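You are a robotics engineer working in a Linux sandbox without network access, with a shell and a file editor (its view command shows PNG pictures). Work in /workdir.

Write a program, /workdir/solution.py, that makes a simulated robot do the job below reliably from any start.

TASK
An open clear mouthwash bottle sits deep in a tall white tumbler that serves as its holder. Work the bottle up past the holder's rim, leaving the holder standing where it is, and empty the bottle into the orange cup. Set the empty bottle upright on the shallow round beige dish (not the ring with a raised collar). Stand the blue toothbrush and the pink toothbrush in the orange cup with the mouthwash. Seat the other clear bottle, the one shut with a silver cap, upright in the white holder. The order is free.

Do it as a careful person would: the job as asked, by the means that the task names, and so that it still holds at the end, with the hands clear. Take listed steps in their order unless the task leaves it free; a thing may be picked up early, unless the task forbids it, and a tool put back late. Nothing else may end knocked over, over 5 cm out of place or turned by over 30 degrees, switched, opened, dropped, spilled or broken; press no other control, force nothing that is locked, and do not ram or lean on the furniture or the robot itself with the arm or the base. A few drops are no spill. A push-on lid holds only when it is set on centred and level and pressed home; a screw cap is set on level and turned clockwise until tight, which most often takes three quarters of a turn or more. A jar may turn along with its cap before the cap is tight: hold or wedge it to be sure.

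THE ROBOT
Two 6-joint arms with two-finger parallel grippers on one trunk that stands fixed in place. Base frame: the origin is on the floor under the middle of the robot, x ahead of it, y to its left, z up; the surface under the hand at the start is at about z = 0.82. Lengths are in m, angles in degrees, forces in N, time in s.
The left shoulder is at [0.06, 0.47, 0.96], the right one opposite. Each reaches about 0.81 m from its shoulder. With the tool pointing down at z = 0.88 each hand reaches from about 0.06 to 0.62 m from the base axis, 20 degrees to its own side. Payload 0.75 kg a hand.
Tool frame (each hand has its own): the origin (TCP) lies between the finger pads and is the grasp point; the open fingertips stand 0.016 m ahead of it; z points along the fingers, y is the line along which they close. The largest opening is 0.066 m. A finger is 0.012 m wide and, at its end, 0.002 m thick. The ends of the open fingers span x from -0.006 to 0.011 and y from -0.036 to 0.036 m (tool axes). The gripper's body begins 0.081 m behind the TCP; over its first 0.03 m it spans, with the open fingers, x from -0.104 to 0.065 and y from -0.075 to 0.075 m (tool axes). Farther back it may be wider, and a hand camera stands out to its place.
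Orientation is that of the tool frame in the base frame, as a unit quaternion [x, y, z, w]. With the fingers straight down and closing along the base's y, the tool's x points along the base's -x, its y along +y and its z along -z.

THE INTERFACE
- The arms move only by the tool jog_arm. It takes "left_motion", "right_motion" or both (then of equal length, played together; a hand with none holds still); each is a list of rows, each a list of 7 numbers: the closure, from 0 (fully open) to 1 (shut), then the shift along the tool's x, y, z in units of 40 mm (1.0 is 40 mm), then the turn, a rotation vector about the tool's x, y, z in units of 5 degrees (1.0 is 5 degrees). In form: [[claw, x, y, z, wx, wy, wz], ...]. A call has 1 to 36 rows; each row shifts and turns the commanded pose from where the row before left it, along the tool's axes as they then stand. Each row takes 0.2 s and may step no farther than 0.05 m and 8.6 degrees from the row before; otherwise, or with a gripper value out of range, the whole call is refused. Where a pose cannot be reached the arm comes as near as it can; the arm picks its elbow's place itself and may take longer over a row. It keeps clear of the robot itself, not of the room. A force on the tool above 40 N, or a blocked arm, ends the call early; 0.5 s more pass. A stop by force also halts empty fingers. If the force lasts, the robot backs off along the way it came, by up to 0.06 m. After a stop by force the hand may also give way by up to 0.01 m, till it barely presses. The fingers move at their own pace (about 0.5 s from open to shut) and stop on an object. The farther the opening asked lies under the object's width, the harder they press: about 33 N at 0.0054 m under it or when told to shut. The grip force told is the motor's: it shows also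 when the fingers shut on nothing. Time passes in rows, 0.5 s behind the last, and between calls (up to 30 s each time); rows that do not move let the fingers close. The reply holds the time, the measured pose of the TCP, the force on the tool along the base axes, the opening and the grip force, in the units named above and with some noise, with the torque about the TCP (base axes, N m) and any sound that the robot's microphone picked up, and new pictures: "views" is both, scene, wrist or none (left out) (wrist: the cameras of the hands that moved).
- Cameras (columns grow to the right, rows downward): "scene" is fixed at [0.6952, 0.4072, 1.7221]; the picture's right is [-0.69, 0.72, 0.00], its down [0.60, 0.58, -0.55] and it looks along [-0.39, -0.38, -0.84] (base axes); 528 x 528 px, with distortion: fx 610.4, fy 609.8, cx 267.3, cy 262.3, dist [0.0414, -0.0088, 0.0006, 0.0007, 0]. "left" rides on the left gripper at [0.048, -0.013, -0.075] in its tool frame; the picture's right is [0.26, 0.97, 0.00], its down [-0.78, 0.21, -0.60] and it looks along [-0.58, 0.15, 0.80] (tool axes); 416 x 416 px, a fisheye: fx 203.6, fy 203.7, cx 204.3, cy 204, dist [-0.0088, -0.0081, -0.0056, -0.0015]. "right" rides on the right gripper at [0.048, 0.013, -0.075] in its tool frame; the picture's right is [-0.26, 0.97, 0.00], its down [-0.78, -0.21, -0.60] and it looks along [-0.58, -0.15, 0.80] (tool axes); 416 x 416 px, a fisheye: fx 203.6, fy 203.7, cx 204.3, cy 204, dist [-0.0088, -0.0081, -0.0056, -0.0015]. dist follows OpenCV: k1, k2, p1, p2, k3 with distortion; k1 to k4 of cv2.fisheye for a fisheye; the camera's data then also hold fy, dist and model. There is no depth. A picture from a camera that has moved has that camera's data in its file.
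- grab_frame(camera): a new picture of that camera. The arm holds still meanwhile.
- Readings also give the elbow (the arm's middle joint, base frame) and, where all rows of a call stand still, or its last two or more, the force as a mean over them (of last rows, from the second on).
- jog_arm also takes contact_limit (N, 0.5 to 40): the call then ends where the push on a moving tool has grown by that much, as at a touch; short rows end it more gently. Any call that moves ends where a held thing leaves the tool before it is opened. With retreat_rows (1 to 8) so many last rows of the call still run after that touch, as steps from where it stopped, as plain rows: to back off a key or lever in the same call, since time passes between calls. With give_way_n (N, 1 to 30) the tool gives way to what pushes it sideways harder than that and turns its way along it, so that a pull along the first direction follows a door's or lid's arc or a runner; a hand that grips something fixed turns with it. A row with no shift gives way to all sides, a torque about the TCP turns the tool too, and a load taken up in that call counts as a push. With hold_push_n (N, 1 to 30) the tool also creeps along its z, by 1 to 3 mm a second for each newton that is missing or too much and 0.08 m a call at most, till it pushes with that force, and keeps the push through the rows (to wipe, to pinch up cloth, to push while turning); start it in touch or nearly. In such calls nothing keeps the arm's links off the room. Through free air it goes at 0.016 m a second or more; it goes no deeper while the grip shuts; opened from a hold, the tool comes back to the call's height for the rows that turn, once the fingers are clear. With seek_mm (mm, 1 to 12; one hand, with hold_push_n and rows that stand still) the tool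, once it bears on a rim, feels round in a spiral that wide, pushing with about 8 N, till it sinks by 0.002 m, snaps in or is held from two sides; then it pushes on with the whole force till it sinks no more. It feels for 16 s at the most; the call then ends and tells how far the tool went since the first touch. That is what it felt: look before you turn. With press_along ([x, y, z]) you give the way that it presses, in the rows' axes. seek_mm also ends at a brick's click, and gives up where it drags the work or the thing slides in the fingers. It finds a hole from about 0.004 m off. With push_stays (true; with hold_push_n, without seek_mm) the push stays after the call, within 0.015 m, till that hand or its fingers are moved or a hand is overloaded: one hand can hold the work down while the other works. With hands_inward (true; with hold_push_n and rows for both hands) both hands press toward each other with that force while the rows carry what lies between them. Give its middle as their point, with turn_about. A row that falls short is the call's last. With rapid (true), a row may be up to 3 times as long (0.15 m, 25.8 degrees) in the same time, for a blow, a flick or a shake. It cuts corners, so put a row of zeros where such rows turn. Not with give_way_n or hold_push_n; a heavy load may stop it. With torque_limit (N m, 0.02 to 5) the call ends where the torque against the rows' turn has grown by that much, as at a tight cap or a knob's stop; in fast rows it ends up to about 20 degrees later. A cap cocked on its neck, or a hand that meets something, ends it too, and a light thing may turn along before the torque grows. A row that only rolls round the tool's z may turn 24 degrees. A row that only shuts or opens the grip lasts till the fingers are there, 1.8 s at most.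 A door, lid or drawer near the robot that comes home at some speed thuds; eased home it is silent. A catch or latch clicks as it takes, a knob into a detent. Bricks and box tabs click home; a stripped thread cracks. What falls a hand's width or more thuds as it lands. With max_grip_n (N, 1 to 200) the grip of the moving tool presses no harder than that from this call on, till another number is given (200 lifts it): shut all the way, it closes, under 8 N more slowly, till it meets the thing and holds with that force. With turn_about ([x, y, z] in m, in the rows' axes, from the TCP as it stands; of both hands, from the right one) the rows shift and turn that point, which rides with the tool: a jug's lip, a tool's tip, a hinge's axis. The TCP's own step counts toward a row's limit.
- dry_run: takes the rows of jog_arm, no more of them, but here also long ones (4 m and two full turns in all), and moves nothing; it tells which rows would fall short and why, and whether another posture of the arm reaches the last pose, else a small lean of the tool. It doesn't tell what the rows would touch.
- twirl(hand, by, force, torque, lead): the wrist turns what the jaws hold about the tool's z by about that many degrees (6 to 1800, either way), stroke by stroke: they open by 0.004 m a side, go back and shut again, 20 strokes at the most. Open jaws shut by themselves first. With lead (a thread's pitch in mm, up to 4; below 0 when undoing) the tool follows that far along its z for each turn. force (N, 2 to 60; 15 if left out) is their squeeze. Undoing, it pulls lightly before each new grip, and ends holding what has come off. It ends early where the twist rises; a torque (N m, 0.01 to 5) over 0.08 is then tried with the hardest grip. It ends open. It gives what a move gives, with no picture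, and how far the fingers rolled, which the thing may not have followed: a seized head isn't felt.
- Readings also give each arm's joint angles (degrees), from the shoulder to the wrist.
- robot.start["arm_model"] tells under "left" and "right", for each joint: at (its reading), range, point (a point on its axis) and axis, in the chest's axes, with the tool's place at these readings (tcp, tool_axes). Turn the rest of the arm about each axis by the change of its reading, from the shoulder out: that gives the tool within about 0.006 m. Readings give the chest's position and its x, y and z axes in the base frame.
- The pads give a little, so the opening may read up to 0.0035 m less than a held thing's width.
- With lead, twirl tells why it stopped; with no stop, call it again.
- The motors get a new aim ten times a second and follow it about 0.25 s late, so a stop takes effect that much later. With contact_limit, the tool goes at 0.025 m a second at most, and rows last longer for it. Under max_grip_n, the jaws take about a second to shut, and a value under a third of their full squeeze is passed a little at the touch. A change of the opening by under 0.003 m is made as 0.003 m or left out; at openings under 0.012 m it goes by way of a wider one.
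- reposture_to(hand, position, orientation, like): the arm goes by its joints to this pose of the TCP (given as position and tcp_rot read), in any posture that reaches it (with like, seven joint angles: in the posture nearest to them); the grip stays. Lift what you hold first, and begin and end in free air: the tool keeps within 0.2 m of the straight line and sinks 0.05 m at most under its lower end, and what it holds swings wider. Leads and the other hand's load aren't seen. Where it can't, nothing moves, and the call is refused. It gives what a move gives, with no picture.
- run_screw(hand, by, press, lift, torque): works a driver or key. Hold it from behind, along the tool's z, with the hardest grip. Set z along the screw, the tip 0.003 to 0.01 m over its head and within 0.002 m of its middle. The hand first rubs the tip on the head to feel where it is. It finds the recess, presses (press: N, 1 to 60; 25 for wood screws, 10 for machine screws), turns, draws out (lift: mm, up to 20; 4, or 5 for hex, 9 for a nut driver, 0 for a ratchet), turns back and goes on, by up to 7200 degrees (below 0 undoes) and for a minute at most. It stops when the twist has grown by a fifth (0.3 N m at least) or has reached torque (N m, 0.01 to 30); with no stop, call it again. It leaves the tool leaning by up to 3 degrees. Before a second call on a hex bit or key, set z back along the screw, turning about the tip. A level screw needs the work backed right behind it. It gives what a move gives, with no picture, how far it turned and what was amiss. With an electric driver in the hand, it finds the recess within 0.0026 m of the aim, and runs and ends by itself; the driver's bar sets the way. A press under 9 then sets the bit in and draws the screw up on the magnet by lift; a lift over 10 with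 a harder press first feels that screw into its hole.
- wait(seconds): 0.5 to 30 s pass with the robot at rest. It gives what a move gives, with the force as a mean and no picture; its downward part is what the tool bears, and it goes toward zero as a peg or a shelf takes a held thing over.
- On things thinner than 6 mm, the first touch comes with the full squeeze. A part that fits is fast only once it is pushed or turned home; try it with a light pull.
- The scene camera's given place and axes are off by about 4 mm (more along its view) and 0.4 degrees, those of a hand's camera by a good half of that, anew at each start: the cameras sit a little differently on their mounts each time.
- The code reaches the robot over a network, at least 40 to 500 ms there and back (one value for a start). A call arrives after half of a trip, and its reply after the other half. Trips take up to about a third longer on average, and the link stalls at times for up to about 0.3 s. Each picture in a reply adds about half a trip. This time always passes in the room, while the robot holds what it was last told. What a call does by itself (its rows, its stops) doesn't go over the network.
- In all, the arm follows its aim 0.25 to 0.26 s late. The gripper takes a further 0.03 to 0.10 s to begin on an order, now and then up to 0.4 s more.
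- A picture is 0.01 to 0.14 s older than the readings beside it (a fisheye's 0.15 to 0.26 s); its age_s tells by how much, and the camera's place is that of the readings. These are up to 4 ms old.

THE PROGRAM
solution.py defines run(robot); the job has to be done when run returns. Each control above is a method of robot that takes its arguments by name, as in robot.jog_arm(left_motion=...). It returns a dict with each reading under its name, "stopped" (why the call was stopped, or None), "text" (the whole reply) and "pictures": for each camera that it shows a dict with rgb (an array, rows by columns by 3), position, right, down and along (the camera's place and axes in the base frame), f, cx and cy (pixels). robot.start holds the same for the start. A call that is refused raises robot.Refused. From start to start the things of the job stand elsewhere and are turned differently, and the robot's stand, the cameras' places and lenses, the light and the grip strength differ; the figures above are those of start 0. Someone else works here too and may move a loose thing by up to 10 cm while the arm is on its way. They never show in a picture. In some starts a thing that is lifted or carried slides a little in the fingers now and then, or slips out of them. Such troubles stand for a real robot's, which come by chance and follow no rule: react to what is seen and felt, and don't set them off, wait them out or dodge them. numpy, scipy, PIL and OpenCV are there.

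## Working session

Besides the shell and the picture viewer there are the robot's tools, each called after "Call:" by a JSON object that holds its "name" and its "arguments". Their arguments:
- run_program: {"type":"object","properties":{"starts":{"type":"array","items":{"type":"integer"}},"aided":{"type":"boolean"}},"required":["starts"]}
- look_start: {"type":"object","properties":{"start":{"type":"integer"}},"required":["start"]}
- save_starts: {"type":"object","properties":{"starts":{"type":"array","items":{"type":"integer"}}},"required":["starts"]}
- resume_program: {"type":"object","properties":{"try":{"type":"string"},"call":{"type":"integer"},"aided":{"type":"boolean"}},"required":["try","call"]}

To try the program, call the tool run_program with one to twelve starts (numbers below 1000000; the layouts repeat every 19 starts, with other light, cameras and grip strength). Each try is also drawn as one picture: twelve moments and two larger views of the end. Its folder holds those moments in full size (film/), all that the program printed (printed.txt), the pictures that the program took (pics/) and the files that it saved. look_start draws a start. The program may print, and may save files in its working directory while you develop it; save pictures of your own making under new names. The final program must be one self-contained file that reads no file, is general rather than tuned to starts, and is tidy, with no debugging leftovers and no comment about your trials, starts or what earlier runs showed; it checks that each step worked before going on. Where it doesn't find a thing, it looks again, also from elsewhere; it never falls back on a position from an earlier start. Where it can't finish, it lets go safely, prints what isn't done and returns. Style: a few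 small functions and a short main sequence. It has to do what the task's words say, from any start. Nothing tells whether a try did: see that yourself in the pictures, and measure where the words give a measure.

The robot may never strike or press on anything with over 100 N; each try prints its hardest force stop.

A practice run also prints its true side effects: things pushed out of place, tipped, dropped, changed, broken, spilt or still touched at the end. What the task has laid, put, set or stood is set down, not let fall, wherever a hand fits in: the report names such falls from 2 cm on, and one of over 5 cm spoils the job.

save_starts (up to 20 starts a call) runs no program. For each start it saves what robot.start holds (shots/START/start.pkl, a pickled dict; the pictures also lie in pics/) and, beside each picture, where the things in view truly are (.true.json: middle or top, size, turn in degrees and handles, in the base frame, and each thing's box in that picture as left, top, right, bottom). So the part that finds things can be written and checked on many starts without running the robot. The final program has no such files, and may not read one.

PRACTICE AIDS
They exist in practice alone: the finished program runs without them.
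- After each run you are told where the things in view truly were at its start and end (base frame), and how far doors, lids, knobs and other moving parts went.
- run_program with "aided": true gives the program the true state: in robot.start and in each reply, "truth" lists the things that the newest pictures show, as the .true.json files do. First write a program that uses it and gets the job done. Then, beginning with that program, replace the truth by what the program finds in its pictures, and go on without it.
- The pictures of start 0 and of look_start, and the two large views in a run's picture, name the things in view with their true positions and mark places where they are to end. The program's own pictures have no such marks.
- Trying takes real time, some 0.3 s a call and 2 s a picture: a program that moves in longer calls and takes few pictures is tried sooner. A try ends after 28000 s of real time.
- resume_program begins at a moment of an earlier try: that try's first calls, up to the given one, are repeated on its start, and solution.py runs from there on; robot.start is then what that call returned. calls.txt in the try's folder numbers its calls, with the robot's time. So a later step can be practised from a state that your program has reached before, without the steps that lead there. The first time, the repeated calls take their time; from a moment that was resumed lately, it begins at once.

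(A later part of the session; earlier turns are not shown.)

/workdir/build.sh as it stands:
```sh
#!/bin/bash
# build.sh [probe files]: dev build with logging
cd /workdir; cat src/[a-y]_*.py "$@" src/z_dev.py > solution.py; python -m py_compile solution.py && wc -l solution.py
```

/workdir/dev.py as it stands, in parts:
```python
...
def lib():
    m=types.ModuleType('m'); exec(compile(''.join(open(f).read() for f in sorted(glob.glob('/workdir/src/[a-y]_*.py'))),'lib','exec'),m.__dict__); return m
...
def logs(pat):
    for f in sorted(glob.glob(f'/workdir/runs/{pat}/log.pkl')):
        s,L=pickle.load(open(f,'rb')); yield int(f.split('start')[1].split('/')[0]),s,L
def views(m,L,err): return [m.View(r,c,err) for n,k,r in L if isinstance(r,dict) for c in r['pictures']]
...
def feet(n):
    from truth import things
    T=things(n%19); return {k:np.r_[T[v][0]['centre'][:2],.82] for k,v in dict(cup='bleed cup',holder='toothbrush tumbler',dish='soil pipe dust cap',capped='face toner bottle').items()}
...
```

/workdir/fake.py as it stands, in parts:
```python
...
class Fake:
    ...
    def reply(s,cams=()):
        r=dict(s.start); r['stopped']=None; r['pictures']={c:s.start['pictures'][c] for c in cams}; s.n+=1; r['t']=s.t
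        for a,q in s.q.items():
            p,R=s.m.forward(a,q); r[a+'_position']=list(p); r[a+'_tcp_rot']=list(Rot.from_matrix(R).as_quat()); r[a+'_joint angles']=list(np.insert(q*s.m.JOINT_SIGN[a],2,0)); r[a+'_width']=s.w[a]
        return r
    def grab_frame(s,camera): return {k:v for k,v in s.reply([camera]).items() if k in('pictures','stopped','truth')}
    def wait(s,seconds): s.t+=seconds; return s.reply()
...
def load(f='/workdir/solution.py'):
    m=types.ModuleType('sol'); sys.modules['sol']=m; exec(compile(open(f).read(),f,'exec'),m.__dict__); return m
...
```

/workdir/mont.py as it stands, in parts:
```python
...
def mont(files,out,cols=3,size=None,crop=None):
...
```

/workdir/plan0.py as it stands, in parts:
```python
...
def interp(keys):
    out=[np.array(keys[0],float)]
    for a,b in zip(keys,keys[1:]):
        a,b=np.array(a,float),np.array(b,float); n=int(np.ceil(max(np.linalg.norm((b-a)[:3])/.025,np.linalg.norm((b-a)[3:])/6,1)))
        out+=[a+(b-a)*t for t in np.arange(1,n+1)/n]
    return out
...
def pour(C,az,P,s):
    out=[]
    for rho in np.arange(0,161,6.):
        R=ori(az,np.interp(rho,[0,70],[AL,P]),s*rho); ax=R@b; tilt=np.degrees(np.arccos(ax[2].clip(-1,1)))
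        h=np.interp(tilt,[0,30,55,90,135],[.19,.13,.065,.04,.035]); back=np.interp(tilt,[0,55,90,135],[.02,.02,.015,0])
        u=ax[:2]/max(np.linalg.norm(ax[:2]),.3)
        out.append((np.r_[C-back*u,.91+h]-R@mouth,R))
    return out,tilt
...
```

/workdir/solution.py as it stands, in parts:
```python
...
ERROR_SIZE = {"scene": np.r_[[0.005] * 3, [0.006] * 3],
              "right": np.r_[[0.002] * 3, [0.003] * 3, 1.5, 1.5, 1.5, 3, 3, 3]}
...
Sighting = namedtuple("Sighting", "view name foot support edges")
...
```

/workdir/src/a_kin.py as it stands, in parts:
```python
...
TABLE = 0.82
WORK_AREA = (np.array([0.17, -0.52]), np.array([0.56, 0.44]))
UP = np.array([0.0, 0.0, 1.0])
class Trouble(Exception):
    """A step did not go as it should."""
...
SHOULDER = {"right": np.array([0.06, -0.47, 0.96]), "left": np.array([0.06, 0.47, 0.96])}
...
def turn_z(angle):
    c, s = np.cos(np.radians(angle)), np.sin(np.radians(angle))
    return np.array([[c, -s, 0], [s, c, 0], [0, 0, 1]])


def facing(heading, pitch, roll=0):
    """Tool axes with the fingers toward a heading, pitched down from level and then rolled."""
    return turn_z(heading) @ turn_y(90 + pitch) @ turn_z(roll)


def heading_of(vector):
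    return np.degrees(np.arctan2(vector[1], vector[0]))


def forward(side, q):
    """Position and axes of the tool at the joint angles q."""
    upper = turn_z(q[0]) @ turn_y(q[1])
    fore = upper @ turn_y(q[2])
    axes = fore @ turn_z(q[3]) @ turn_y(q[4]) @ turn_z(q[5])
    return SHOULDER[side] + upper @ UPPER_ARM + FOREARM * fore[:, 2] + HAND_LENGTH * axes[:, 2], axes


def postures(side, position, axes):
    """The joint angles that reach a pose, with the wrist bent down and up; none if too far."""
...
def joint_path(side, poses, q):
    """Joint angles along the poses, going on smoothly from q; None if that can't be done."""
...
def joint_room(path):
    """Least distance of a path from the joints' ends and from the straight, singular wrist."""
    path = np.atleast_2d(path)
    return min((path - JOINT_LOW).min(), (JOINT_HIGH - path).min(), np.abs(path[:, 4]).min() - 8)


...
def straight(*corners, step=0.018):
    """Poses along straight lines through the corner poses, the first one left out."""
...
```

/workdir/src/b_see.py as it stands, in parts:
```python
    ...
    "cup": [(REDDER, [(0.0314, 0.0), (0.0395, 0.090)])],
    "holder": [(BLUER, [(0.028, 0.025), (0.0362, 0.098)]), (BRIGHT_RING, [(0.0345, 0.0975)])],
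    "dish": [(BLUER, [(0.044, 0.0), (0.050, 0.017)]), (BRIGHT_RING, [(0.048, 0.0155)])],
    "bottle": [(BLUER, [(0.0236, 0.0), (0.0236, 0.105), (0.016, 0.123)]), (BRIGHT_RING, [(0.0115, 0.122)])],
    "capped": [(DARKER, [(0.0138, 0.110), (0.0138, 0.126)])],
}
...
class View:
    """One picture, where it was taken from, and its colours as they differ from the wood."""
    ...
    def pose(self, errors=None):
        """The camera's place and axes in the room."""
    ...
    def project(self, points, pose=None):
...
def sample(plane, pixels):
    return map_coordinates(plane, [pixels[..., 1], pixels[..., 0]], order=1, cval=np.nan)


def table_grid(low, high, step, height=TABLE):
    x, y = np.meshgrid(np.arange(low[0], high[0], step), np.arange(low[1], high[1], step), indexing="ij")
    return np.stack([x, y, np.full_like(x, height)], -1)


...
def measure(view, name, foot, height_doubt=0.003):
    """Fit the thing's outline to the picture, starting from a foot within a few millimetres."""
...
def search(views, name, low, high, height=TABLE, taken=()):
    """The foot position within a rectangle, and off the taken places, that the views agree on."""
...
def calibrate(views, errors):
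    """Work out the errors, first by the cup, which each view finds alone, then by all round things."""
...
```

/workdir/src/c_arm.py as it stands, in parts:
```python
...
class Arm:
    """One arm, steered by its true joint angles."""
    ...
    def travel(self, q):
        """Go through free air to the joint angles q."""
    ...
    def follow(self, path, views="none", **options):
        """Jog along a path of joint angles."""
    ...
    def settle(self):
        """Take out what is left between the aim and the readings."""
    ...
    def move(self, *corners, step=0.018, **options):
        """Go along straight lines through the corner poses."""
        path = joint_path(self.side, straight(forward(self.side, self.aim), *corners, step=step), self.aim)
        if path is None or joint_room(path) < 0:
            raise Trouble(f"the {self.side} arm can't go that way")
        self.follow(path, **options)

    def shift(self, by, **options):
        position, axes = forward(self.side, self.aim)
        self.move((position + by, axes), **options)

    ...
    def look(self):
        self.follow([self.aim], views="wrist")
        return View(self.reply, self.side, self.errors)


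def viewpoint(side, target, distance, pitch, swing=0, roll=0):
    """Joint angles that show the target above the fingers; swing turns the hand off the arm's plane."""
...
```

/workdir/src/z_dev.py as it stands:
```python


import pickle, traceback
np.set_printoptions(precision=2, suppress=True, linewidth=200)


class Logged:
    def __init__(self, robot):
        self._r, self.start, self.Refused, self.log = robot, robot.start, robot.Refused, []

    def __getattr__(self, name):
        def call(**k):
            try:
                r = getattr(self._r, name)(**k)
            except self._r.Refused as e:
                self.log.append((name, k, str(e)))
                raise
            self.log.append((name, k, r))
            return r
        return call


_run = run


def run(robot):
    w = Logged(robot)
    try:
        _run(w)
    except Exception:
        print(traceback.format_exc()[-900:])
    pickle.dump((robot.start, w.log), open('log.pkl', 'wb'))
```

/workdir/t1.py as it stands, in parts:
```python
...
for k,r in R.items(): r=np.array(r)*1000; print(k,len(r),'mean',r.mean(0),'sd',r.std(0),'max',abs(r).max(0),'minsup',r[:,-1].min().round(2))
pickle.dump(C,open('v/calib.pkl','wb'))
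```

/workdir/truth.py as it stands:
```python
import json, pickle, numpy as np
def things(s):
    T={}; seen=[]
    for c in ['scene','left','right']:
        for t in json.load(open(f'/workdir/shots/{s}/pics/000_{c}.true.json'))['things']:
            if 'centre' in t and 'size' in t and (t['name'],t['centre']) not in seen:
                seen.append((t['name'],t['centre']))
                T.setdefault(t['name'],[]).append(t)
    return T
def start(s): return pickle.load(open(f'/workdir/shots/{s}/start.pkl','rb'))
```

View /workdir/v/b.png

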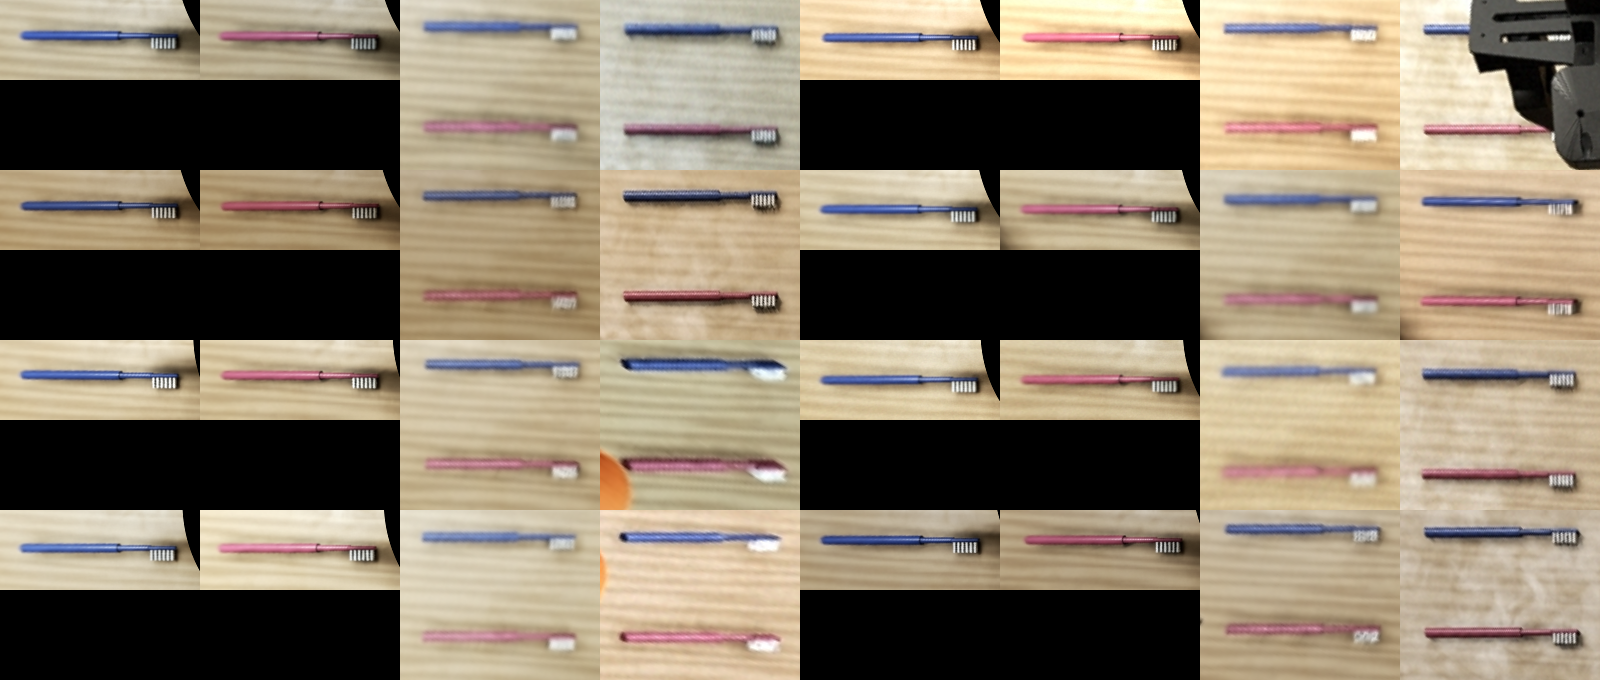

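```bash
cd /workdir; cat >> src/b_see.py <<'E'


def find_brush(view, colour, height=TABLE + 0.005):
    """The end of a lying toothbrush's handle and its direction toward the head; None if unseen."""
    grid = table_grid(*WORK_AREA, 0.001, height)
    pixels = view.project(grid)
    red, green, blue = (np.log(np.nan_to_num(sample(plane, pixels)) + 12) for plane in cv2.split(view.rgb / view.wood))
    tint = blue - (red + green) / 2 - 0.25 if colour == "blue" else np.minimum(red, blue) - green
    tint = cv2.GaussianBlur(tint, (0, 0), 1)
    count, labels, stats, _ = cv2.connectedComponentsWithStats((tint > 0.12).astype(np.uint8))
    for label in sorted(range(1, count), key=lambda k: -stats[k, cv2.CC_STAT_AREA])[:12]:
        points, weights = grid[labels == label], tint[labels == label] - 0.1
        middle = np.average(points, axis=0, weights=weights)
        spreads, directions = np.linalg.eigh((points - middle).T * weights @ (points - middle) / weights.sum())
        along = (points - middle) @ directions[:, 2]
        if 0.125 < np.ptp(along) < 0.175 and spreads[1] < 0.0045 ** 2:
            way = np.sign(along.max() + along.min())  # the thick handle outweighs the thin neck
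            return middle + way * (way * along).min() * directions[:, 2], way * directions[:, 2]
    return None
E
cat > t2.py <<'E'
from dev import *; import time,sys; from mont import mont
m=lib(); C=pickle.load(open('v/calib.pkl','rb')); ims=[]
for n,s,L in list(logs('00[67]*')):
    err=C[n]; V=views(m,L,err); T=feet(n)
    off=m.measure(V[18],'cup',T['cup']).foot-T['cup']; off[2]=0; o=f'{n} '
    for i,col in((0,'blue'),(15,'blue'),(19,'blue'),(0,'pink'),(15,'pink'),(20,'pink')):
        r=m.find_brush(V[i],col); c=T['holder']+[-.056+.1*(col=='pink'),.326-.0765,0]+off
        o+='| -' if r is None else f'| {((r[0]-c)[:2]*1000).round(1)} {m.heading_of(r[1]):.1f}'
        if n in(1,149,107,128) and i!=0:
            v=V[i]; G=m.table_grid([.17,0],[.56,.44],.002,.825); u=v.project(G); R,Gr,B=(np.log(np.nan_to_num(m.sample(p,u))+12) for p in cv2.split(v.rgb/v.wood))
            t=B-(R+Gr)/2-.25 if col=='blue' else np.minimum(R,B)-Gr
            ims.append(np.stack([(t*400+60).clip(0,255)]*2+[(t*400+60).clip(0,255)*(t<.12)],-1).astype(np.uint8))
    print(o.replace('  ',' '))
mont(ims,'v/b.png',8,200)
E
python t2.py
```

```text
1 | -| [-4.6 2. ] 89.9| [-5.8 -3. ] 89.7| [-1.7 2. ] 89.9| [-4.8 -0. ] 89.8| [-5.3 -5. ] 89.8
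107 | [ 231.2 -592.7] -84.9| [-5.8 1.1] 90.2| [-6.6 -1.8] 90.0| -| [-6.6 0.1] 90.2| [-6.9 -1.8] 89.9
128 | [-3.7 0.7] 90.5| [-4.4 0.7] 90.4| [-4.6 -2.3] 90.1| [-4.7 -0.3] 90.4| [-4.9 0.7] 90.3| [-4.4 -3.3] 90.2
149 | [-2.4 -0.2] 89.7| [-4.1 2.8] 90.3| [-4.6 -2.2] 89.9| [-3.1 -2.2] 89.7| [-4.5 0.8] 90.2| [-4.7 -3.2] 89.9
23 | [-3.7 -1.1] 89.6| [-3.6 1.9] 89.8| [-3.4 -5.1] 89.6| [-2.8 0.9] 89.9| [-4.2 0.9] 89.9| [-3.1 -5.1] 89.7
44 | [-2.1 2.4] 89.8| [-4.6 1.4] 90.4| [-6.2 -0.5] 90.2| [-2.9 0.4] 89.8| [-4.3 1.4] 90.4| [-6.8 -1.5] 90.2
65 | [-3.9 -0.5] 89.9| [-4.  1.5] 90.2| [-3. -2.5] 89.9| [-4.1 0.5] 89.7| [-4.8 0.5] 90.0| [-3.3 -4.5] 90.0
86 | [-3.1 -1.2] 90.3| [-6.8 -0.3] 90.1| [-6. -5.3] 89.9| [-3.4 -1.3] 90.3| [-6.8 -0.3] 90.3| [-6.3 -3.3] 89.9
```

View /workdir/v/b.png

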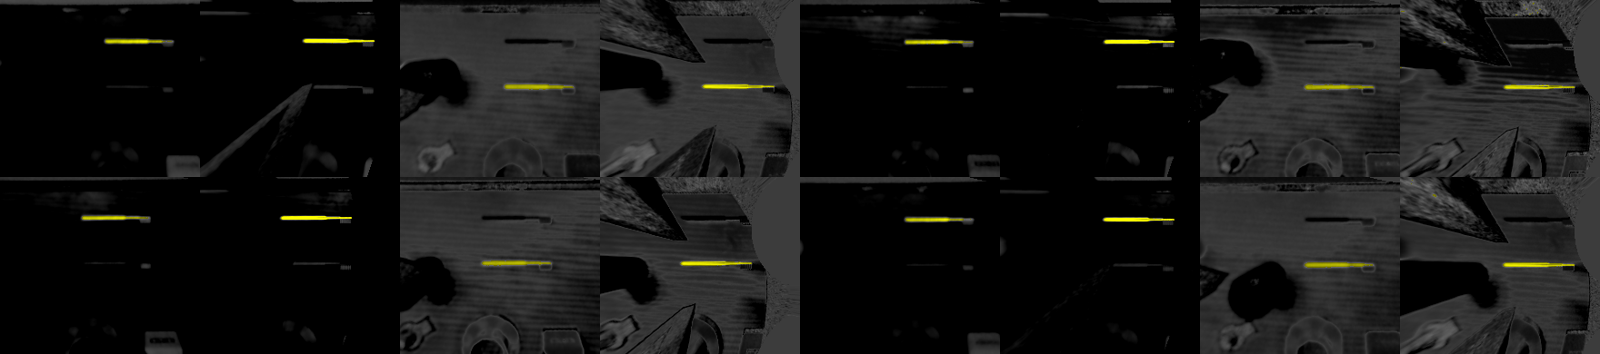

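```bash
cd /workdir; python - <<'E'
s=open('src/b_see.py').read()
s=s.replace("grid = table_grid(*WORK_AREA, 0.001, height)","grid = table_grid(*BRUSH_AREA, 0.001, height)")
s=s.replace("(0.0138, 0.110), (0.0138, 0.126)","(0.0136, 0.110), (0.0136, 0.126)").replace("(0.0345, 0.0975)","(0.0346, 0.0975)")
open('src/b_see.py','w').write(s)
s=open('src/a_kin.py').read()
s=s.replace("UP = np","BRUSH_AREA = (np.array([0.15, -0.2]), np.array([0.56, 0.52]))\nUP = np")
open('src/a_kin.py','w').write(s)
E
cat > src/d_plan.py <<'E'


# ---------------------------------------------------------------- planning

def box(*spans):
    """Points that fill a box."""
    return np.array(list(itertools.product(*(np.linspace(a, b, int((b - a) / 0.022) + 2) for a, b in spans))))


# The gripper's rail, its two camera housings, the wrist and the open fingers (tool frame).
HAND = np.vstack([box((-0.035, 0.035), (-0.075, 0.075), (-0.105, -0.081)),
                  box((-0.104, -0.05), (-0.024, 0.024), (-0.125, -0.081)),
                  box((0.04, 0.065), (-0.03, 0.03), (-0.1, -0.075)),
                  box((-0.03, 0.03), (-0.03, 0.03), (-0.23, -0.12)),
                  box((-0.025, 0.025), (-0.07, 0.07), (-0.08, -0.06))])
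FINGERS = np.array([[0.005, s * y, z] for s in (1, -1) for y, z in ((0.036, 0.016), (0.047, -0.01), (0.06, -0.035))])
PINCH = np.array([0.004, 0.0, 0.009])  # where the fingertips hold a small thing
BULK = {"cup": (0.04, 0.09), "holder": (0.037, 0.098), "dish": (0.05, 0.017),  # radius and height
        "bottle": (0.024, 0.138), "capped": (0.024, 0.126)}

# The open bottle as it is held from the side for pouring (tool frame).
SIDE_PITCH, SIDE_GRIP_HEIGHT = 10, 0.078
BOTTLE_AXIS = facing(0, SIDE_PITCH).T @ UP
MOUTH = (BULK["bottle"][1] - SIDE_GRIP_HEIGHT) * BOTTLE_AXIS
HELD_BOTTLE = np.array([MOUTH + facing(0, SIDE_PITCH).T @ turn_z(angle) @ [radius, 0, -depth]
                        for depth, radius in ((0, 0.013), *((d, 0.024) for d in np.linspace(0.033, 0.138, 5)))
                        for angle in range(0, 360, 45)])


def posed(point, axes, held=PINCH):
    """The tool's pose that brings a point of the tool frame to a point in the room."""
    return point - axes @ held, axes


def raised(pose, height):
    return pose[0] + height * UP, pose[1]


def clearance(poses, points, feet):
    """Least gap between points that ride on the tool and the things, the table and its clutter."""
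    cloud = np.concatenate([position + points @ axes.T for position, axes in poses])
    gaps = [cloud[:, 2] - TABLE - np.where(cloud[:, 0] > 0.5, 0.045, 0.005)]
    for name, foot in feet.items():
        radius, height = BULK[name]
        beside = np.linalg.norm((cloud - foot)[:, :2], axis=1) - radius
        gaps.append(np.hypot(beside.clip(0), (cloud[:, 2] - foot[2] - height).clip(0)))
    return np.min(gaps)


def merit(path, gap):
    """Rates a motion by its tightest spot, in millimetres of gap or half degrees of joint room."""
    return -np.inf if path is None else min(1000 * gap, 2 * joint_room(path))


def side_grasp(foot, heading):
    """Poses to take the standing bottle from the side: high behind it, behind it, round it, lifted."""
    axes = facing(heading, SIDE_PITCH)
    grasp = foot + SIDE_GRIP_HEIGHT * UP, axes
    behind = grasp[0] - 0.06 * axes[:, 2], axes
    return raised(behind, 0.165), behind, grasp, raised(grasp, 0.15)


def pouring(cup, heading, way):
    """Poses that tip the bottle over the cup by rolling the hand, slowly while it flows."""
    poses = []
    for roll in np.r_[0:60:4, 60:161:2]:
        axes = facing(heading, np.interp(roll, [0, 70], [SIDE_PITCH, 27]), way * roll)
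        lean = axes @ BOTTLE_AXIS
        tilt = np.degrees(np.arccos(lean[2].clip(-1, 1)))
        height = np.interp(tilt, [0, 30, 55, 90, 135], [0.19, 0.135, 0.075, 0.04, 0.035])
        back = np.interp(tilt, [55, 90, 135], [0.02, 0.015, 0.003]) / max(np.linalg.norm(lean[:2]), 0.3)
        poses.append(posed(cup + (BULK["cup"][1] + height) * UP - back * lean * [1, 1, 0], axes, MOUTH))
    return poses


def pour_options(feet):
    """All ways to pour, as their gap and poses."""
    middle = heading_of(feet["cup"] - SHOULDER["right"])
    options = [pouring(feet["cup"], middle + swing, way) for swing in range(-60, 61, 12) for way in (1, -1)]
    return [(clearance(poses[::3], np.vstack([HAND, FINGERS, HELD_BOTTLE]), feet), poses) for poses in options]


def best_pour(options, q):
    """Merit and poses of the best way to pour that the arm can follow from the joint angles q."""
    best = -np.inf, None
    for gap, poses in sorted(options, key=lambda option: -option[0]):
        if 1000 * gap > best[0]:
            path = joint_path("right", straight(forward("right", q), poses[0], step=0.03) + poses[::2], q)
            best = max(best, (merit(path, gap), poses), key=lambda option: option[0])
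    return best


def side_grasp_options(foot, feet):
    """All ways to take the bottle from the side, best first, as merit, heading and joint path."""
    middle = heading_of(foot - SHOULDER["right"])
    options = []
    for heading in middle + np.arange(-60, 61, 10):
        corners = side_grasp(foot, heading)
        poses = [corners[0]] + straight(*corners, step=0.03)
        for q in postures("right", *corners[0]):
            path = joint_path("right", poses, q)
            options.append((merit(path, clearance(poses, np.vstack([HAND, FINGERS]), feet)), heading, path))
    return sorted((option for option in options if option[0] > 0), key=lambda option: -option[0])


def best_side_grasp(foot, feet):
    """Heading and first joint angles of the side grasp that also leaves the best way to pour."""
    pours, best = pour_options(feet), (0, None, None)
    for worth, heading, path in side_grasp_options(foot, feet):
        if worth > best[0]:
            best = max(best, (min(worth, best_pour(pours, path[-1])[0]), heading, path[0]), key=lambda o: o[0])
    if best[1] is None:
        raise Trouble("there is no room to take the bottle from the side and pour")
    return best


BRUSH_PITCH, BRUSH_GRIP = 65, 0.088  # how the hand leans over a brush; grip's distance from its end
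BRUSH_AXIS = facing(0, BRUSH_PITCH).T @ [-1, 0, 0]
BRUSH_END = np.array([0.005, 0.0, 0.011]) - BRUSH_GRIP * BRUSH_AXIS


def brush_insertion(cup, heading, aside):
    """Poses to stand the held brush in the cup, head up: high over it, at its rim and on its floor."""
    axes = facing(heading, 47, 180)
    return [posed(cup + turn_z(heading) @ [back, aside, height], axes, BRUSH_END)
            for back, height in ((-0.005, 0.165), (-0.005, 0.1), (-0.018, 0.011))]


def best_insertion(feet, aside):
    """Heading and first joint angles of the roomiest way to bring a brush into the cup."""
    options = []
    for heading in heading_of(feet["cup"] - SHOULDER["left"]) + np.arange(-70, 71, 10):
        corners = brush_insertion(feet["cup"], heading, aside)
        poses = [corners[0]] + straight(*corners, step=0.03)
        for q in postures("left", *corners[0]):
            options.append((merit(joint_path("left", poses, q), clearance(poses, HAND, feet)), heading, q))
    best = max(options, key=lambda option: option[0], default=(0,))
    if best[0] <= 0:
        raise Trouble("there is no room to bring a brush into the cup")
    return best
E
cat > t3.py <<'E'
from dev import *; import time
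m=lib()
for n in range(19):
    T=feet(n); F=dict(cup=T['cup'],holder=T['holder'],capped=T['holder']+[0,0,.005]); t=time.time()
    w,h,q=m.best_side_grasp(T['dish']+[0,0,.007],F); O=m.side_grasp_options(T['dish']+[0,0,.007],F); g=[o for o in O if o[1]==h][0]
    pw,P=m.best_pour(m.pour_options(F),g[2][-1]); b=m.best_insertion(F,.01)
    print(n,f'{w:.0f} g{g[0]:.0f} p{pw:.0f} h{h-m.heading_of(T["dish"]-m.SHOULDER["right"]):.0f}',q.round(),f'ph{m.heading_of(P[0][1][:,2])-m.heading_of(T["cup"]-m.SHOULDER["right"]):.0f} way{np.sign((P[0][1].T@P[5][1])[1,0]):.0f} | b{b[0]:.0f} h{b[1]:.0f}',b[2].round(),f'{time.time()-t:.1f}')
E
python t3.py
```

```text
0 17 g29 p0 h-30 [ 60.  -7. 127.  82. -56. -61.] ph-60 way-1 | b37 h-113 [ -41.   27.   60.  -41.   81. -105.] 0.7
1 17 g25 p17 h10 [ 39.  -7. 127. -46. -27.  39.] ph-24 way1 | b37 h-4 [-67.   5.  91.  41.  67. 106.] 0.6
2 17 g29 p17 h-40 [ 88. -19. 138.  98. -83. -61.] ph-24 way1 | b37 h-107 [ -44.   15.   79.  -41.   69. -108.] 0.6
3 17 g29 p17 h-10 [ 49. -30. 147.  60. -29. -52.] ph-24 way1 | b37 h-31 [-69.   5.  92.  32.  51. 129.] 0.5
4 17 g29 p0 h-40 [ 71.  -9. 129.  92. -74. -61.] ph-60 way-1 | b37 h-119 [ -46.   20.   71.  -42.   78. -102.] 0.6
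5 17 g29 p17 h40 [ 18.   6. 111. -89. -65.  65.] ph24 way1 | b37 h-7 [-71.  -0.  99.  42.  66. 104.] 0.5
6 17 g29 p17 h10 [ 20. -17. 136. -49. -28.  42.] ph-48 way1 | b37 h-33 [-57.  26.  61.  20.  54. 150.] 0.5
7 17 g29 p17 h10 [ 35. -10. 130. -46. -27.  39.] ph24 way-1 | b37 h-88 [ -35.    8.   88.  -38.   61. -115.] 0.6
8 17 g29 p0 h-50 [ 74.   4. 114.  96. -80. -63.] ph-60 way-1 | b37 h-110 [ -45.    3.   95.  -42.   68. -103.] 0.7
9 17 g29 p0 h-40 [ 72.  -7. 127.  92. -73. -61.] ph-60 way-1 | b37 h-127 [-42.  16.  76. -43.  85. -92.] 0.6
10 17 g29 p17 h-40 [ 95. -22. 141. 101. -88. -61.] ph-60 way1 | b37 h-116 [ -44.   41.   35.  -40.   88. -113.] 0.5
11 17 g29 p17 h-40 [ 93. -21. 141. 100. -87. -61.] ph-12 way1 | b37 h-128 [ -45.   33.   49.  -43.   91. -100.] 0.6
12 17 g29 p0 h-40 [ 77.  -5. 124.  91. -71. -62.] ph-60 way-1 | b37 h-9 [-73.   3.  94.  42.  66. 105.] 0.6
13 17 g29 p0 h-50 [ 83.  -1. 121.  98. -84. -61.] ph-48 way-1 | b37 h-106 [ -33.   30.   55.  -41.   82. -107.] 0.7
14 17 g29 p0 h40 [ 19.   8. 109. -89. -65.  65.] ph24 way1 | b37 h-102 [ -40.   20.   71.  -40.   71. -110.] 0.5
15 17 g29 p0 h-40 [ 68.  -6. 126.  91. -72. -62.] ph-60 way-1 | b37 h-100 [ -49.   16.   77.  -37.   62. -119.] 0.6
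16 17 g29 p17 h-10 [ 51. -13. 134.  47. -28. -40.] ph12 way-1 | b37 h-94 [ -30.    8.   89.  -41.   68. -105.] 0.7
17 17 g29 p17 h40 [  -6.  -11.  131.   87.   76. -119.] ph24 way1 | b37 h-107 [ -44.   14.   80.  -41.   69. -108.] 0.5
18 17 g29 p17 h-30 [ 71. -22. 141.  88. -66. -63.] ph-36 way1 | b37 h-10 [-70.  21.  69.  39.  70. 112.] 0.6
```

```bash
cd /workdir; python - <<'E'
s=open('src/d_plan.py').read()
a=s.index('def clearance'); b=s.index('def side_grasp(')
s=s[:a]+'''def crowding(poses, points, feet):
    """How near points that ride on the tool come to the things and the clutter; infinite if too near."""
    cloud = np.concatenate([position + points @ axes.T for position, axes in poses])
    gaps = [cloud[:, 2] - TABLE - np.where(cloud[:, 0] > 0.5, 0.045, 0.005)]
    for name, foot in feet.items():
        radius, height = BULK[name]
        beside = np.linalg.norm((cloud - foot)[:, :2], axis=1) - radius
        gaps.append(np.hypot(beside.clip(0), (cloud[:, 2] - foot[2] - height).clip(0)))
    gaps = np.min(gaps, axis=1)
    return np.exp(-gaps / 0.015).sum() if gaps.min() > 0.005 else np.inf


def strain(path):
    """How long a joint path is and how near it comes to the joints' ends; infinite if too near."""
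    if path is None or joint_room(path) < 3:
        return np.inf
    return np.exp(-joint_room(path) / 7) + np.abs(np.diff(path, axis=0)).sum() / 4000


def cheapest(options, what):
    """What follows the cost in the option that costs least."""
    cost, *best = min(options, key=lambda option: option[0], default=(np.inf,))
    if cost == np.inf:
        raise Trouble(f"there is no room to {what}")
    return best


def ways(side, corners, points, feet):
    """Cost and joint path of each posture in which the arm can go through the corner poses."""
    poses = [corners[0]] + straight(*corners, step=0.03)
    paths = [joint_path(side, poses, q) for q in postures(side, *corners[0])]
    return [(strain(path) + crowding(poses, points, feet), path) for path in paths if path is not None]


'''+s[b:]
a=s.index('def pour_options'); b=s.index('BRUSH_PITCH, BRUSH')
s=s[:a]+'''def pour_options(feet):
    """The ways to pour that crowd the other things least, as that cost, heading and sense of roll."""
    options = []
    for swing, way in itertools.product(range(-60, 61, 12), (1, -1)):
        heading = heading_of(feet["cup"] - SHOULDER["right"]) + swing
        poses = pouring(feet["cup"], heading, way)[::3]
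        options.append((sum(crowding(poses, points, feet) for points in (HAND, FINGERS, HELD_BOTTLE)), heading, way))
    return sorted(options)[:14]


def pours_from(q, cup, options):
    """These ways to pour, with the strain of getting there from the joint angles q added."""
    for cost, heading, way in options:
        poses = pouring(cup, heading, way)
        yield cost + strain(joint_path("right", straight(forward("right", q), poses[0]) + poses[::2], q)), heading, way


def best_side_grasp(foot, feet):
    """Heading and first joint angles of the side grasp that also leaves a good way to pour."""
    pours = pour_options(feet)
    grasps = [(cost, heading, path) for heading in heading_of(foot - SHOULDER["right"]) + np.arange(-60, 61, 10)
              for cost, path in ways("right", side_grasp(foot, heading), np.vstack([HAND, FINGERS]), feet)]
    return cheapest([(cost + min(pours_from(path[-1], feet["cup"], pours))[0], heading, path[0])
                     for cost, heading, path in grasps if cost < np.inf], "take the bottle from the side and pour")


'''+s[b:]
a=s.index('def best_insertion')
s=s[:a]+'''def best_insertion(feet, aside):
    """Heading and first joint angles of the roomiest way to bring a brush into the cup."""
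    headings = heading_of(feet["cup"] - SHOULDER["left"]) + np.arange(-70, 71, 10)
    return cheapest([(cost, heading, path[0]) for heading in headings
                     for cost, path in ways("left", brush_insertion(feet["cup"], heading, aside), HAND, feet)],
                    "bring a brush into the cup")
'''
open('src/d_plan.py','w').write(s)
E
cat > t3.py <<'E'
from dev import *; import time
m=lib()
for n in range(19):
    T=feet(n); F=dict(cup=T['cup'],holder=T['holder'],capped=T['holder']+[0,0,.005]); t=time.time(); D=T['dish']+[0,0,.007]
    h,q=m.best_side_grasp(D,F); c=m.side_grasp(D,h); path=m.joint_path('right',m.straight(*c),q)
    pc,ph,way=min(m.pours_from(path[-1],F['cup'],m.pour_options(F))); P=m.pouring(F['cup'],ph,way); pp=m.joint_path('right',m.straight(c[-1],P[0])+P,path[-1]); b=m.best_insertion(F,.01)
    print(n,f'h{h-m.heading_of(D-m.SHOULDER["right"]):.0f} room{m.joint_room(path):.0f}',q.round(),f'c{pc:.2f} ph{ph-m.heading_of(T["cup"]-m.SHOULDER["right"]):.0f} w{way} room{m.joint_room(pp):.0f} maxdq{abs(np.diff(pp,axis=0)).max():.0f} | h{b[0]:.0f}',b[1].round(),f'{time.time()-t:.1f}')
E
python t3.py
```

```text
0 h-20 room31 [ 53. -13. 133.  71. -43. -56.] c0.91 ph-36 w1 room26 maxdq4 | h-103 [ -41.   22.   68.  -39.   72. -111.] 2.0
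1 h50 room30 [ 20.  16.  97. -95. -75.  69.] c1.23 ph-36 w1 room13 maxdq30 | h-114 [-39.  13.  81. -43.  77. -98.] 1.0
2 h-40 room22 [ 88. -19. 138.  98. -83. -61.] c0.87 ph-48 w1 room20 maxdq5 | h-117 [ -43.   19.   73.  -42.   78. -101.] 1.7
3 h40 room29 [ -3.  -9. 129. -92. -74.  61.] c0.92 ph-24 w1 room19 maxdq21 | h-121 [ -47.   19.   73.  -42.   78. -101.] 1.3
4 h-30 room32 [ 68. -17. 136.  86. -62. -61.] c0.87 ph-48 w1 room24 maxdq5 | h-119 [ -46.   20.   71.  -42.   78. -102.] 1.6
5 h40 room36 [ 18.   6. 111. -89. -65.  65.] c0.97 ph-24 w1 room14 maxdq27 | h-117 [-41.   7.  89. -43.  76. -96.] 1.1
6 h10 room21 [ 20. -17. 136. -49. -28.  42.] c1.05 ph-48 w1 room18 maxdq22 | h-93 [ -44.   37.   43.  -33.   72. -128.] 1.1
7 h20 room29 [ 27.  -6. 126. -68. -40.  55.] c1.24 ph-24 w1 room13 maxdq22 | h-108 [ -33.   16.   77.  -42.   77. -100.] 1.3
8 h-30 room36 [ 69. -11. 131.  83. -58. -61.] c0.82 ph-36 w1 room25 maxdq4 | h-110 [ -45.    3.   95.  -42.   68. -103.] 2.2
9 h-30 room33 [ 69. -15. 135.  85. -61. -61.] c0.81 ph-36 w1 room25 maxdq4 | h-117 [-42.  12.  82. -43.  77. -98.] 1.8
10 h-40 room17 [ 95. -22. 141. 101. -88. -61.] c0.92 ph-48 w1 room26 maxdq6 | h-96 [ -46.   29.   57.  -34.   68. -124.] 1.3
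11 h-40 room18 [ 93. -21. 141. 100. -87. -61.] c0.81 ph-48 w1 room25 maxdq5 | h-108 [ -46.   23.   66.  -39.   72. -112.] 1.4
12 h-30 room35 [ 74. -12. 132.  84. -59. -61.] c0.88 ph-36 w1 room27 maxdq4 | h-109 [ -45.    7.   90.  -42.   68. -105.] 1.6
13 h-40 room29 [ 82.  -9. 129.  93. -74. -61.] c0.93 ph-24 w1 room19 maxdq5 | h-96 [ -34.   25.   63.  -39.   73. -113.] 1.6
14 h40 room36 [ 19.   8. 109. -89. -65.  65.] c1.12 ph-36 w1 room14 maxdq30 | h-112 [ -39.   24.   64.  -42.   80. -104.] 0.7
15 h-30 room34 [ 65. -14. 134.  84. -60. -61.] c0.96 ph-48 w1 room28 maxdq4 | h-110 [ -48.   20.   71.  -40.   71. -110.] 1.5
16 h-20 room30 [ 60.  -9. 129.  69. -41. -55.] c1.09 ph-12 w1 room10 maxdq5 | h-104 [-29.  11.  83. -43.  76. -98.] 1.5
17 h40 room28 [ -6. -11. 131. -93. -76.  61.] c0.92 ph-24 w1 room19 maxdq20 | h-117 [ -43.   18.   74.  -42.   78. -101.] 1.5
18 h-30 room27 [ 71. -22. 141.  88. -66. -63.] c0.83 ph-48 w1 room29 maxdq5 | h-110 [ -48.   25.   63.  -39.   73. -113.] 1.6
```

```bash
cd /workdir; python - <<'E'
s=open('src/d_plan.py').read()
s=s.replace('''    return np.exp(-joint_room(path) / 7) + np.abs(np.diff(path, axis=0)).sum() / 4000''','''    steps = np.abs(np.diff(path, axis=0))
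    return np.exp(-joint_room(path) / 7) + steps.sum() / 4000 + (steps.max() / 25) ** 2''')
open('src/d_plan.py','w').write(s)
E
python t3.py | cut -c1-100 | awk '{printf "%s; ", $1" "$2" "$3; for(i=4;i<=NF;i++) if($i ~ /^(c[0-9]|ph|w|room|maxdq)/) printf "%s ",$i; print ""}'
cat > src/e_job.py <<'E'


# ---------------------------------------------------------------- the job

PARKED = np.array([0.0, -15, 95, 0, 75, 0])
# Looks over the table, as (x and y looked at, distance, pitch, swing, roll).
SURVEY = {"right": [((0.34, -0.33), 0.42, 75, 0, -15), ((0.37, -0.2), 0.42, 75, 15, -10),
                    ((0.37, -0.06), 0.40, 75, 0, -45), ((0.37, -0.08), 0.33, 70, -35, 0)],
          "left": [((0.35, 0.22), 0.38, 80, 0, 0), ((0.37, 0.02), 0.38, 75, 0, 45)]}
SLANTED = {"right": [((0.37, -0.04), 0.32, 55, 20, 40), ((0.36, 0.0), 0.34, 45, -10, -40)],
           "left": [((0.37, 0.0), 0.32, 55, -20, -40), ((0.37, 0.02), 0.32, 65, 35, 0)]}
GRIP_HEIGHT = {"bottle": 0.132, "capped": 0.119}
FLOOR = {"dish": 0.007, "holder": 0.005}


class Bench:
    """The robot, its errors, and where the things on the table were last seen."""

    def __init__(self, robot):
        self.robot, self.feet = robot, {}
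        self.errors = {camera: np.zeros(len(size)) for camera, size in ERROR_SIZE.items()}
        self.right, self.left = Arm(robot, "right", self.errors), Arm(robot, "left", self.errors)

    def scene(self):
        return View(self.robot.grab_frame(camera="scene"), "scene", self.errors)


def tour(arm, looks):
    views = []
    for place, *how in looks:
        arm.travel(viewpoint(arm.side, np.r_[place, TABLE + 0.04], *how))
        views.append(arm.look())
    return views


def sight(view, name, near, within=0.015):
    """The thing as this view shows it near a place."""
    return measure(view, name, search([view], name, near[:2] - within, near[:2] + within, near[2]))


def get_ready(bench):
    bench.left.travel(PARKED)
    bench.right.travel(PARKED)
    views = [bench.scene()]
    for arm in (bench.left, bench.right):
        views += tour(arm, SURVEY[arm.side] + SLANTED[arm.side])
        arm.travel(PARKED)
    calibrate(views, bench.errors)
    for arm in (bench.left, bench.right):
        arm.aim = arm.aim + bench.errors[arm.side][6:]
    for name in ("cup", "holder", "dish", "capped"):
        bench.feet[name] = search(views, name, *WORK_AREA)


def over(point, pitch):
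    return posed(point, facing(heading_of(point - SHOULDER["right"]), pitch))


def carry(bench, name, seen_by, target):
    arm = bench.right
    floor = FLOOR.get(seen_by, 0) * UP
    grip = bench.feet[seen_by] + floor + GRIP_HEIGHT[name] * UP
    goal = bench.feet[target] + (FLOOR[target] + GRIP_HEIGHT[name]) * UP
    pitch = next(p for p in (75, 70, 65, 60, 55, 50) if all(
        any(joint_room(q) > 10 and q[2] > 35 for q in postures("right", *over(point + h * UP, p))[:1])
        for point in (grip, goal) for h in (0, 0.145)))
    arm.travel(postures("right", *over(grip + 0.12 * UP, pitch))[0])
    for height in (0.12, 0.05):
        arm.move(over(grip + height * UP, pitch))
        arm.settle()
        bench.feet[seen_by] = sight(arm.look(), seen_by, bench.feet[seen_by]).foot
        grip = bench.feet[seen_by] + floor + GRIP_HEIGHT[name] * UP
    arm.move(over(grip + 0.025 * UP, pitch), over(grip, pitch), step=0.01)
    arm.settle()
    arm.look()
    arm.grip(1)
    arm.look()
    arm.move(over(grip + 0.03 * UP, pitch), step=0.006)
    arm.look()
    arm.move(over(grip + 0.14 * UP, pitch), step=0.012)
    arm.look()
    arm.move(over(goal + 0.14 * UP, pitch), step=0.015)
    for height in (0.14, 0.11) if target == "holder" else (0.14, 0.04):
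        arm.move(over(goal + height * UP, pitch), step=0.012)
        arm.settle()
        found = sight(arm.look(), target, bench.feet[target])
        if found.support > 0.45:
            bench.feet[target] = found.foot
        goal = bench.feet[target] + (FLOOR[target] + GRIP_HEIGHT[name]) * UP
    arm.move(over(goal + 0.015 * UP, pitch), step=0.01)
    arm.settle()
    arm.move(over(goal - 0.002 * UP, pitch), step=0.004)
    arm.look()
    arm.grip(0)
    arm.move(over(goal + 0.05 * UP, pitch), step=0.01)
    arm.look()
    arm.move(over(goal + 0.13 * UP, pitch))
    arm.look()
    bench.feet[name] = bench.feet[target] + FLOOR[target] * UP


def pour(bench):
    arm, feet = bench.right, {name: bench.feet[name] for name in ("cup", "holder", "capped")}
    bench.left.travel(postures("left", np.array([0.36, 0.38, 1.08]), facing(-90, 55))[0])
    feet["cup"] = sight(bench.left.look(), "cup", feet["cup"]).foot
    foot = bench.feet["bottle"]
    heading, q = best_side_grasp(foot, feet)
    high, behind, grasp, lifted = side_grasp(foot, heading)
    arm.travel(q)
    arm.look()
    arm.move(behind)
    arm.settle()
    arm.look()
    arm.move(grasp, step=0.01)
    arm.settle()
    arm.look()
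    arm.grip(1)
    arm.look()
    arm.move(lifted, step=0.012)
    heading, way = cheapest(pours_from(arm.aim, feet["cup"], pour_options(feet)), "pour")
    poses = pouring(feet["cup"], heading, way)
    arm.move(poses[0], step=0.015)
    arm.settle()
    path = joint_path("right", poses, arm.aim)
    for part in np.split(path, [16, 22, 28, 34, 42, 52]):
        arm.follow(part, views="both")
        bench.left.look()
    for _ in range(2):
        bench.robot.wait(seconds=2)
        arm.follow([arm.aim], views="both")
        bench.left.look()
    arm.follow(path[::-2])
    arm.move(lifted, raised(grasp, 0.02))
    arm.settle()
    arm.move(raised(grasp, -0.001), step=0.005)
    arm.look()
    arm.grip(0)
    arm.move(behind, step=0.01)
    arm.look()
    arm.move(high)
    arm.travel(PARKED)


def stand_brush(bench, colour, aside):
    arm = bench.left
    end, along = find_brush(tour(arm, SURVEY["left"][:1])[0], colour)
    pose = posed(end, facing(heading_of(-along), BRUSH_PITCH), BRUSH_END)
    arm.travel(postures("left", *raised(pose, 0.09))[0])
    arm.settle()
    end, along = find_brush(arm.look(), colour)
    pose = posed(end, facing(heading_of(-along), BRUSH_PITCH), BRUSH_END)
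    arm.closure = 0.5
    arm.move(raised(pose, 0.015))
    arm.settle()
    arm.move(raised(pose, -0.001), step=0.005)
    arm.look()
    arm.grip(1)
    arm.move(raised(pose, 0.03), step=0.008)
    arm.look()
    arm.move(raised(pose, 0.22))
    feet = {name: bench.feet[name] for name in ("cup", "holder", "capped")}
    heading, q = best_insertion(feet, aside)
    arm.travel(q)
    arm.settle()
    feet["cup"] = sight(arm.look(), "cup", feet["cup"]).foot
    high, rim, low = brush_insertion(feet["cup"], heading, aside)
    arm.move(rim)
    arm.settle()
    arm.look()
    arm.move(low, step=0.01)
    arm.follow([arm.aim], views="both")
    arm.grip(0.65)
    arm.follow([arm.aim], views="both")
    arm.shift(-0.05 * low[1][:, 2], step=0.01)
    arm.closure = 0
    arm.shift(0.13 * UP)
    arm.look()


def run(robot):
    bench = Bench(robot)
    get_ready(bench)
    carry(bench, "bottle", "holder", "dish")
    carry(bench, "capped", "capped", "holder")
    pour(bench)
    stand_brush(bench, "blue", 0.012)
    stand_brush(bench, "pink", -0.012)
    bench.left.travel(PARKED)
E
python - <<'E'
s=open('/workdir/src/z_dev.py').read()
s=s.replace("_run = run\n",'''_run = run
W = [None]
def _n(): return len(W[0].log)
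def _wrap(name, show):
    f = globals()[name]
    def g(*a, **k):
        r = f(*a, **k); print(_n(), show(a, r)); return r
    globals()[name] = g
_wrap('sight', lambda a, r: f'{a[0].camera[0]} {a[1]} {((r.foot - a[2]) * 1000).round(1)} s{r.support:.2f}')
_grip = Arm.grip
def _g(self, c, **k):
    _grip(self, c, **k); print(_n(), 'grip', c, self.width, self.reply[self.side + '_grip_force'], ((self.pose[0] - forward(self.side, self.aim)[0]) * 1000).round(1))
Arm.grip = _g
''').replace("    w = Logged(robot)\n","    w = W[0] = Logged(robot)\n")
open('/workdir/src/z_dev.py','w').write(s)
E
./build.sh; cat > smoke.py <<'E'
import fake, sys, os, numpy as np, dev
m=fake.load(); os.chdir('/tmp')
for n in map(int,sys.argv[1:]):
    T=dev.feet(n); f=fake.Fake(m,n)
    m.calibrate=lambda *a:None; m.search=lambda v,name,*a:T.get(name); m.measure=lambda v,name,foot,*a:m.Sighting(v,name,foot,.9,None)
    m.find_brush=lambda v,c:(T['holder']+[-.06+.1*(c=='pink'),.25,.005],np.array([0,1.,0]))
    m.print=lambda *a:print(*a) if 'Trace' in str(a) or 'File' in str(a) else None
    m.run(f); print(n,'calls',f.n,'t',round(f.t),end='; ')
E
python smoke.py $(seq 0 18)
```

```text
0 h-10 room21; c1.01 ph-36 w1 room22 maxdq5 
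1 h0 room14; c1.43 ph-36 w1 room15 maxdq14 
2 h-40 room22; c0.95 ph-48 w1 room20 maxdq5 
3 h50 room22; c1.14 ph60 w-1 room17 maxdq5 
4 h-40 room29; c0.94 ph-48 w1 room24 maxdq4 
5 h40 room36; c1.07 ph36 w-1 room21 maxdq3 
6 h-10 room21; c1.07 ph-48 w1 room21 maxdq8 
7 h-10 room20; c1.17 ph-24 w1 room18 maxdq6 
8 h-40 room32; c0.88 ph-36 w1 room25 maxdq3 
9 h-30 room33; c0.87 ph-36 w1 room25 maxdq4 
10 h-40 room17; c1.00 ph-48 w1 room26 maxdq6 
11 h-40 room18; c0.89 ph-48 w1 room25 maxdq5 
12 h-40 room31; c0.94 ph-36 w1 room27 maxdq4 
13 h-40 room29; c0.97 ph-24 w1 room19 maxdq5 
14 h40 room36; c1.41 ph36 w-1 room22 maxdq3 
15 h-30 room34; c1.04 ph-48 w1 room28 maxdq4 
16 h-10 room21; c1.18 ph-12 w1 room10 maxdq5 
17 h50 room20; c1.00 ph36 w-1 room28 maxdq4 
18 h-30 room27; c0.92 ph-48 w1 room29 maxdq5 
872 solution.py
0 calls 190 t 173; 1 calls 189 t 169; 2 calls 191 t 174; 3 calls 189 t 172; 4 calls 191 t 172; 5 calls 190 t 171; 6 calls 187 t 168; 7 calls 191 t 171; 8 calls 192 t 175; 9 calls 191 t 174; 10 calls 187 t 172; 11 calls 189 t 172; 12 calls 192 t 171; 13 calls 190 t 172; 14 calls 191 t 168; 15 calls 190 t 174; 16 calls 192 t 174; 17 calls 187 t 172; 18 calls 188 t 171; 
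```

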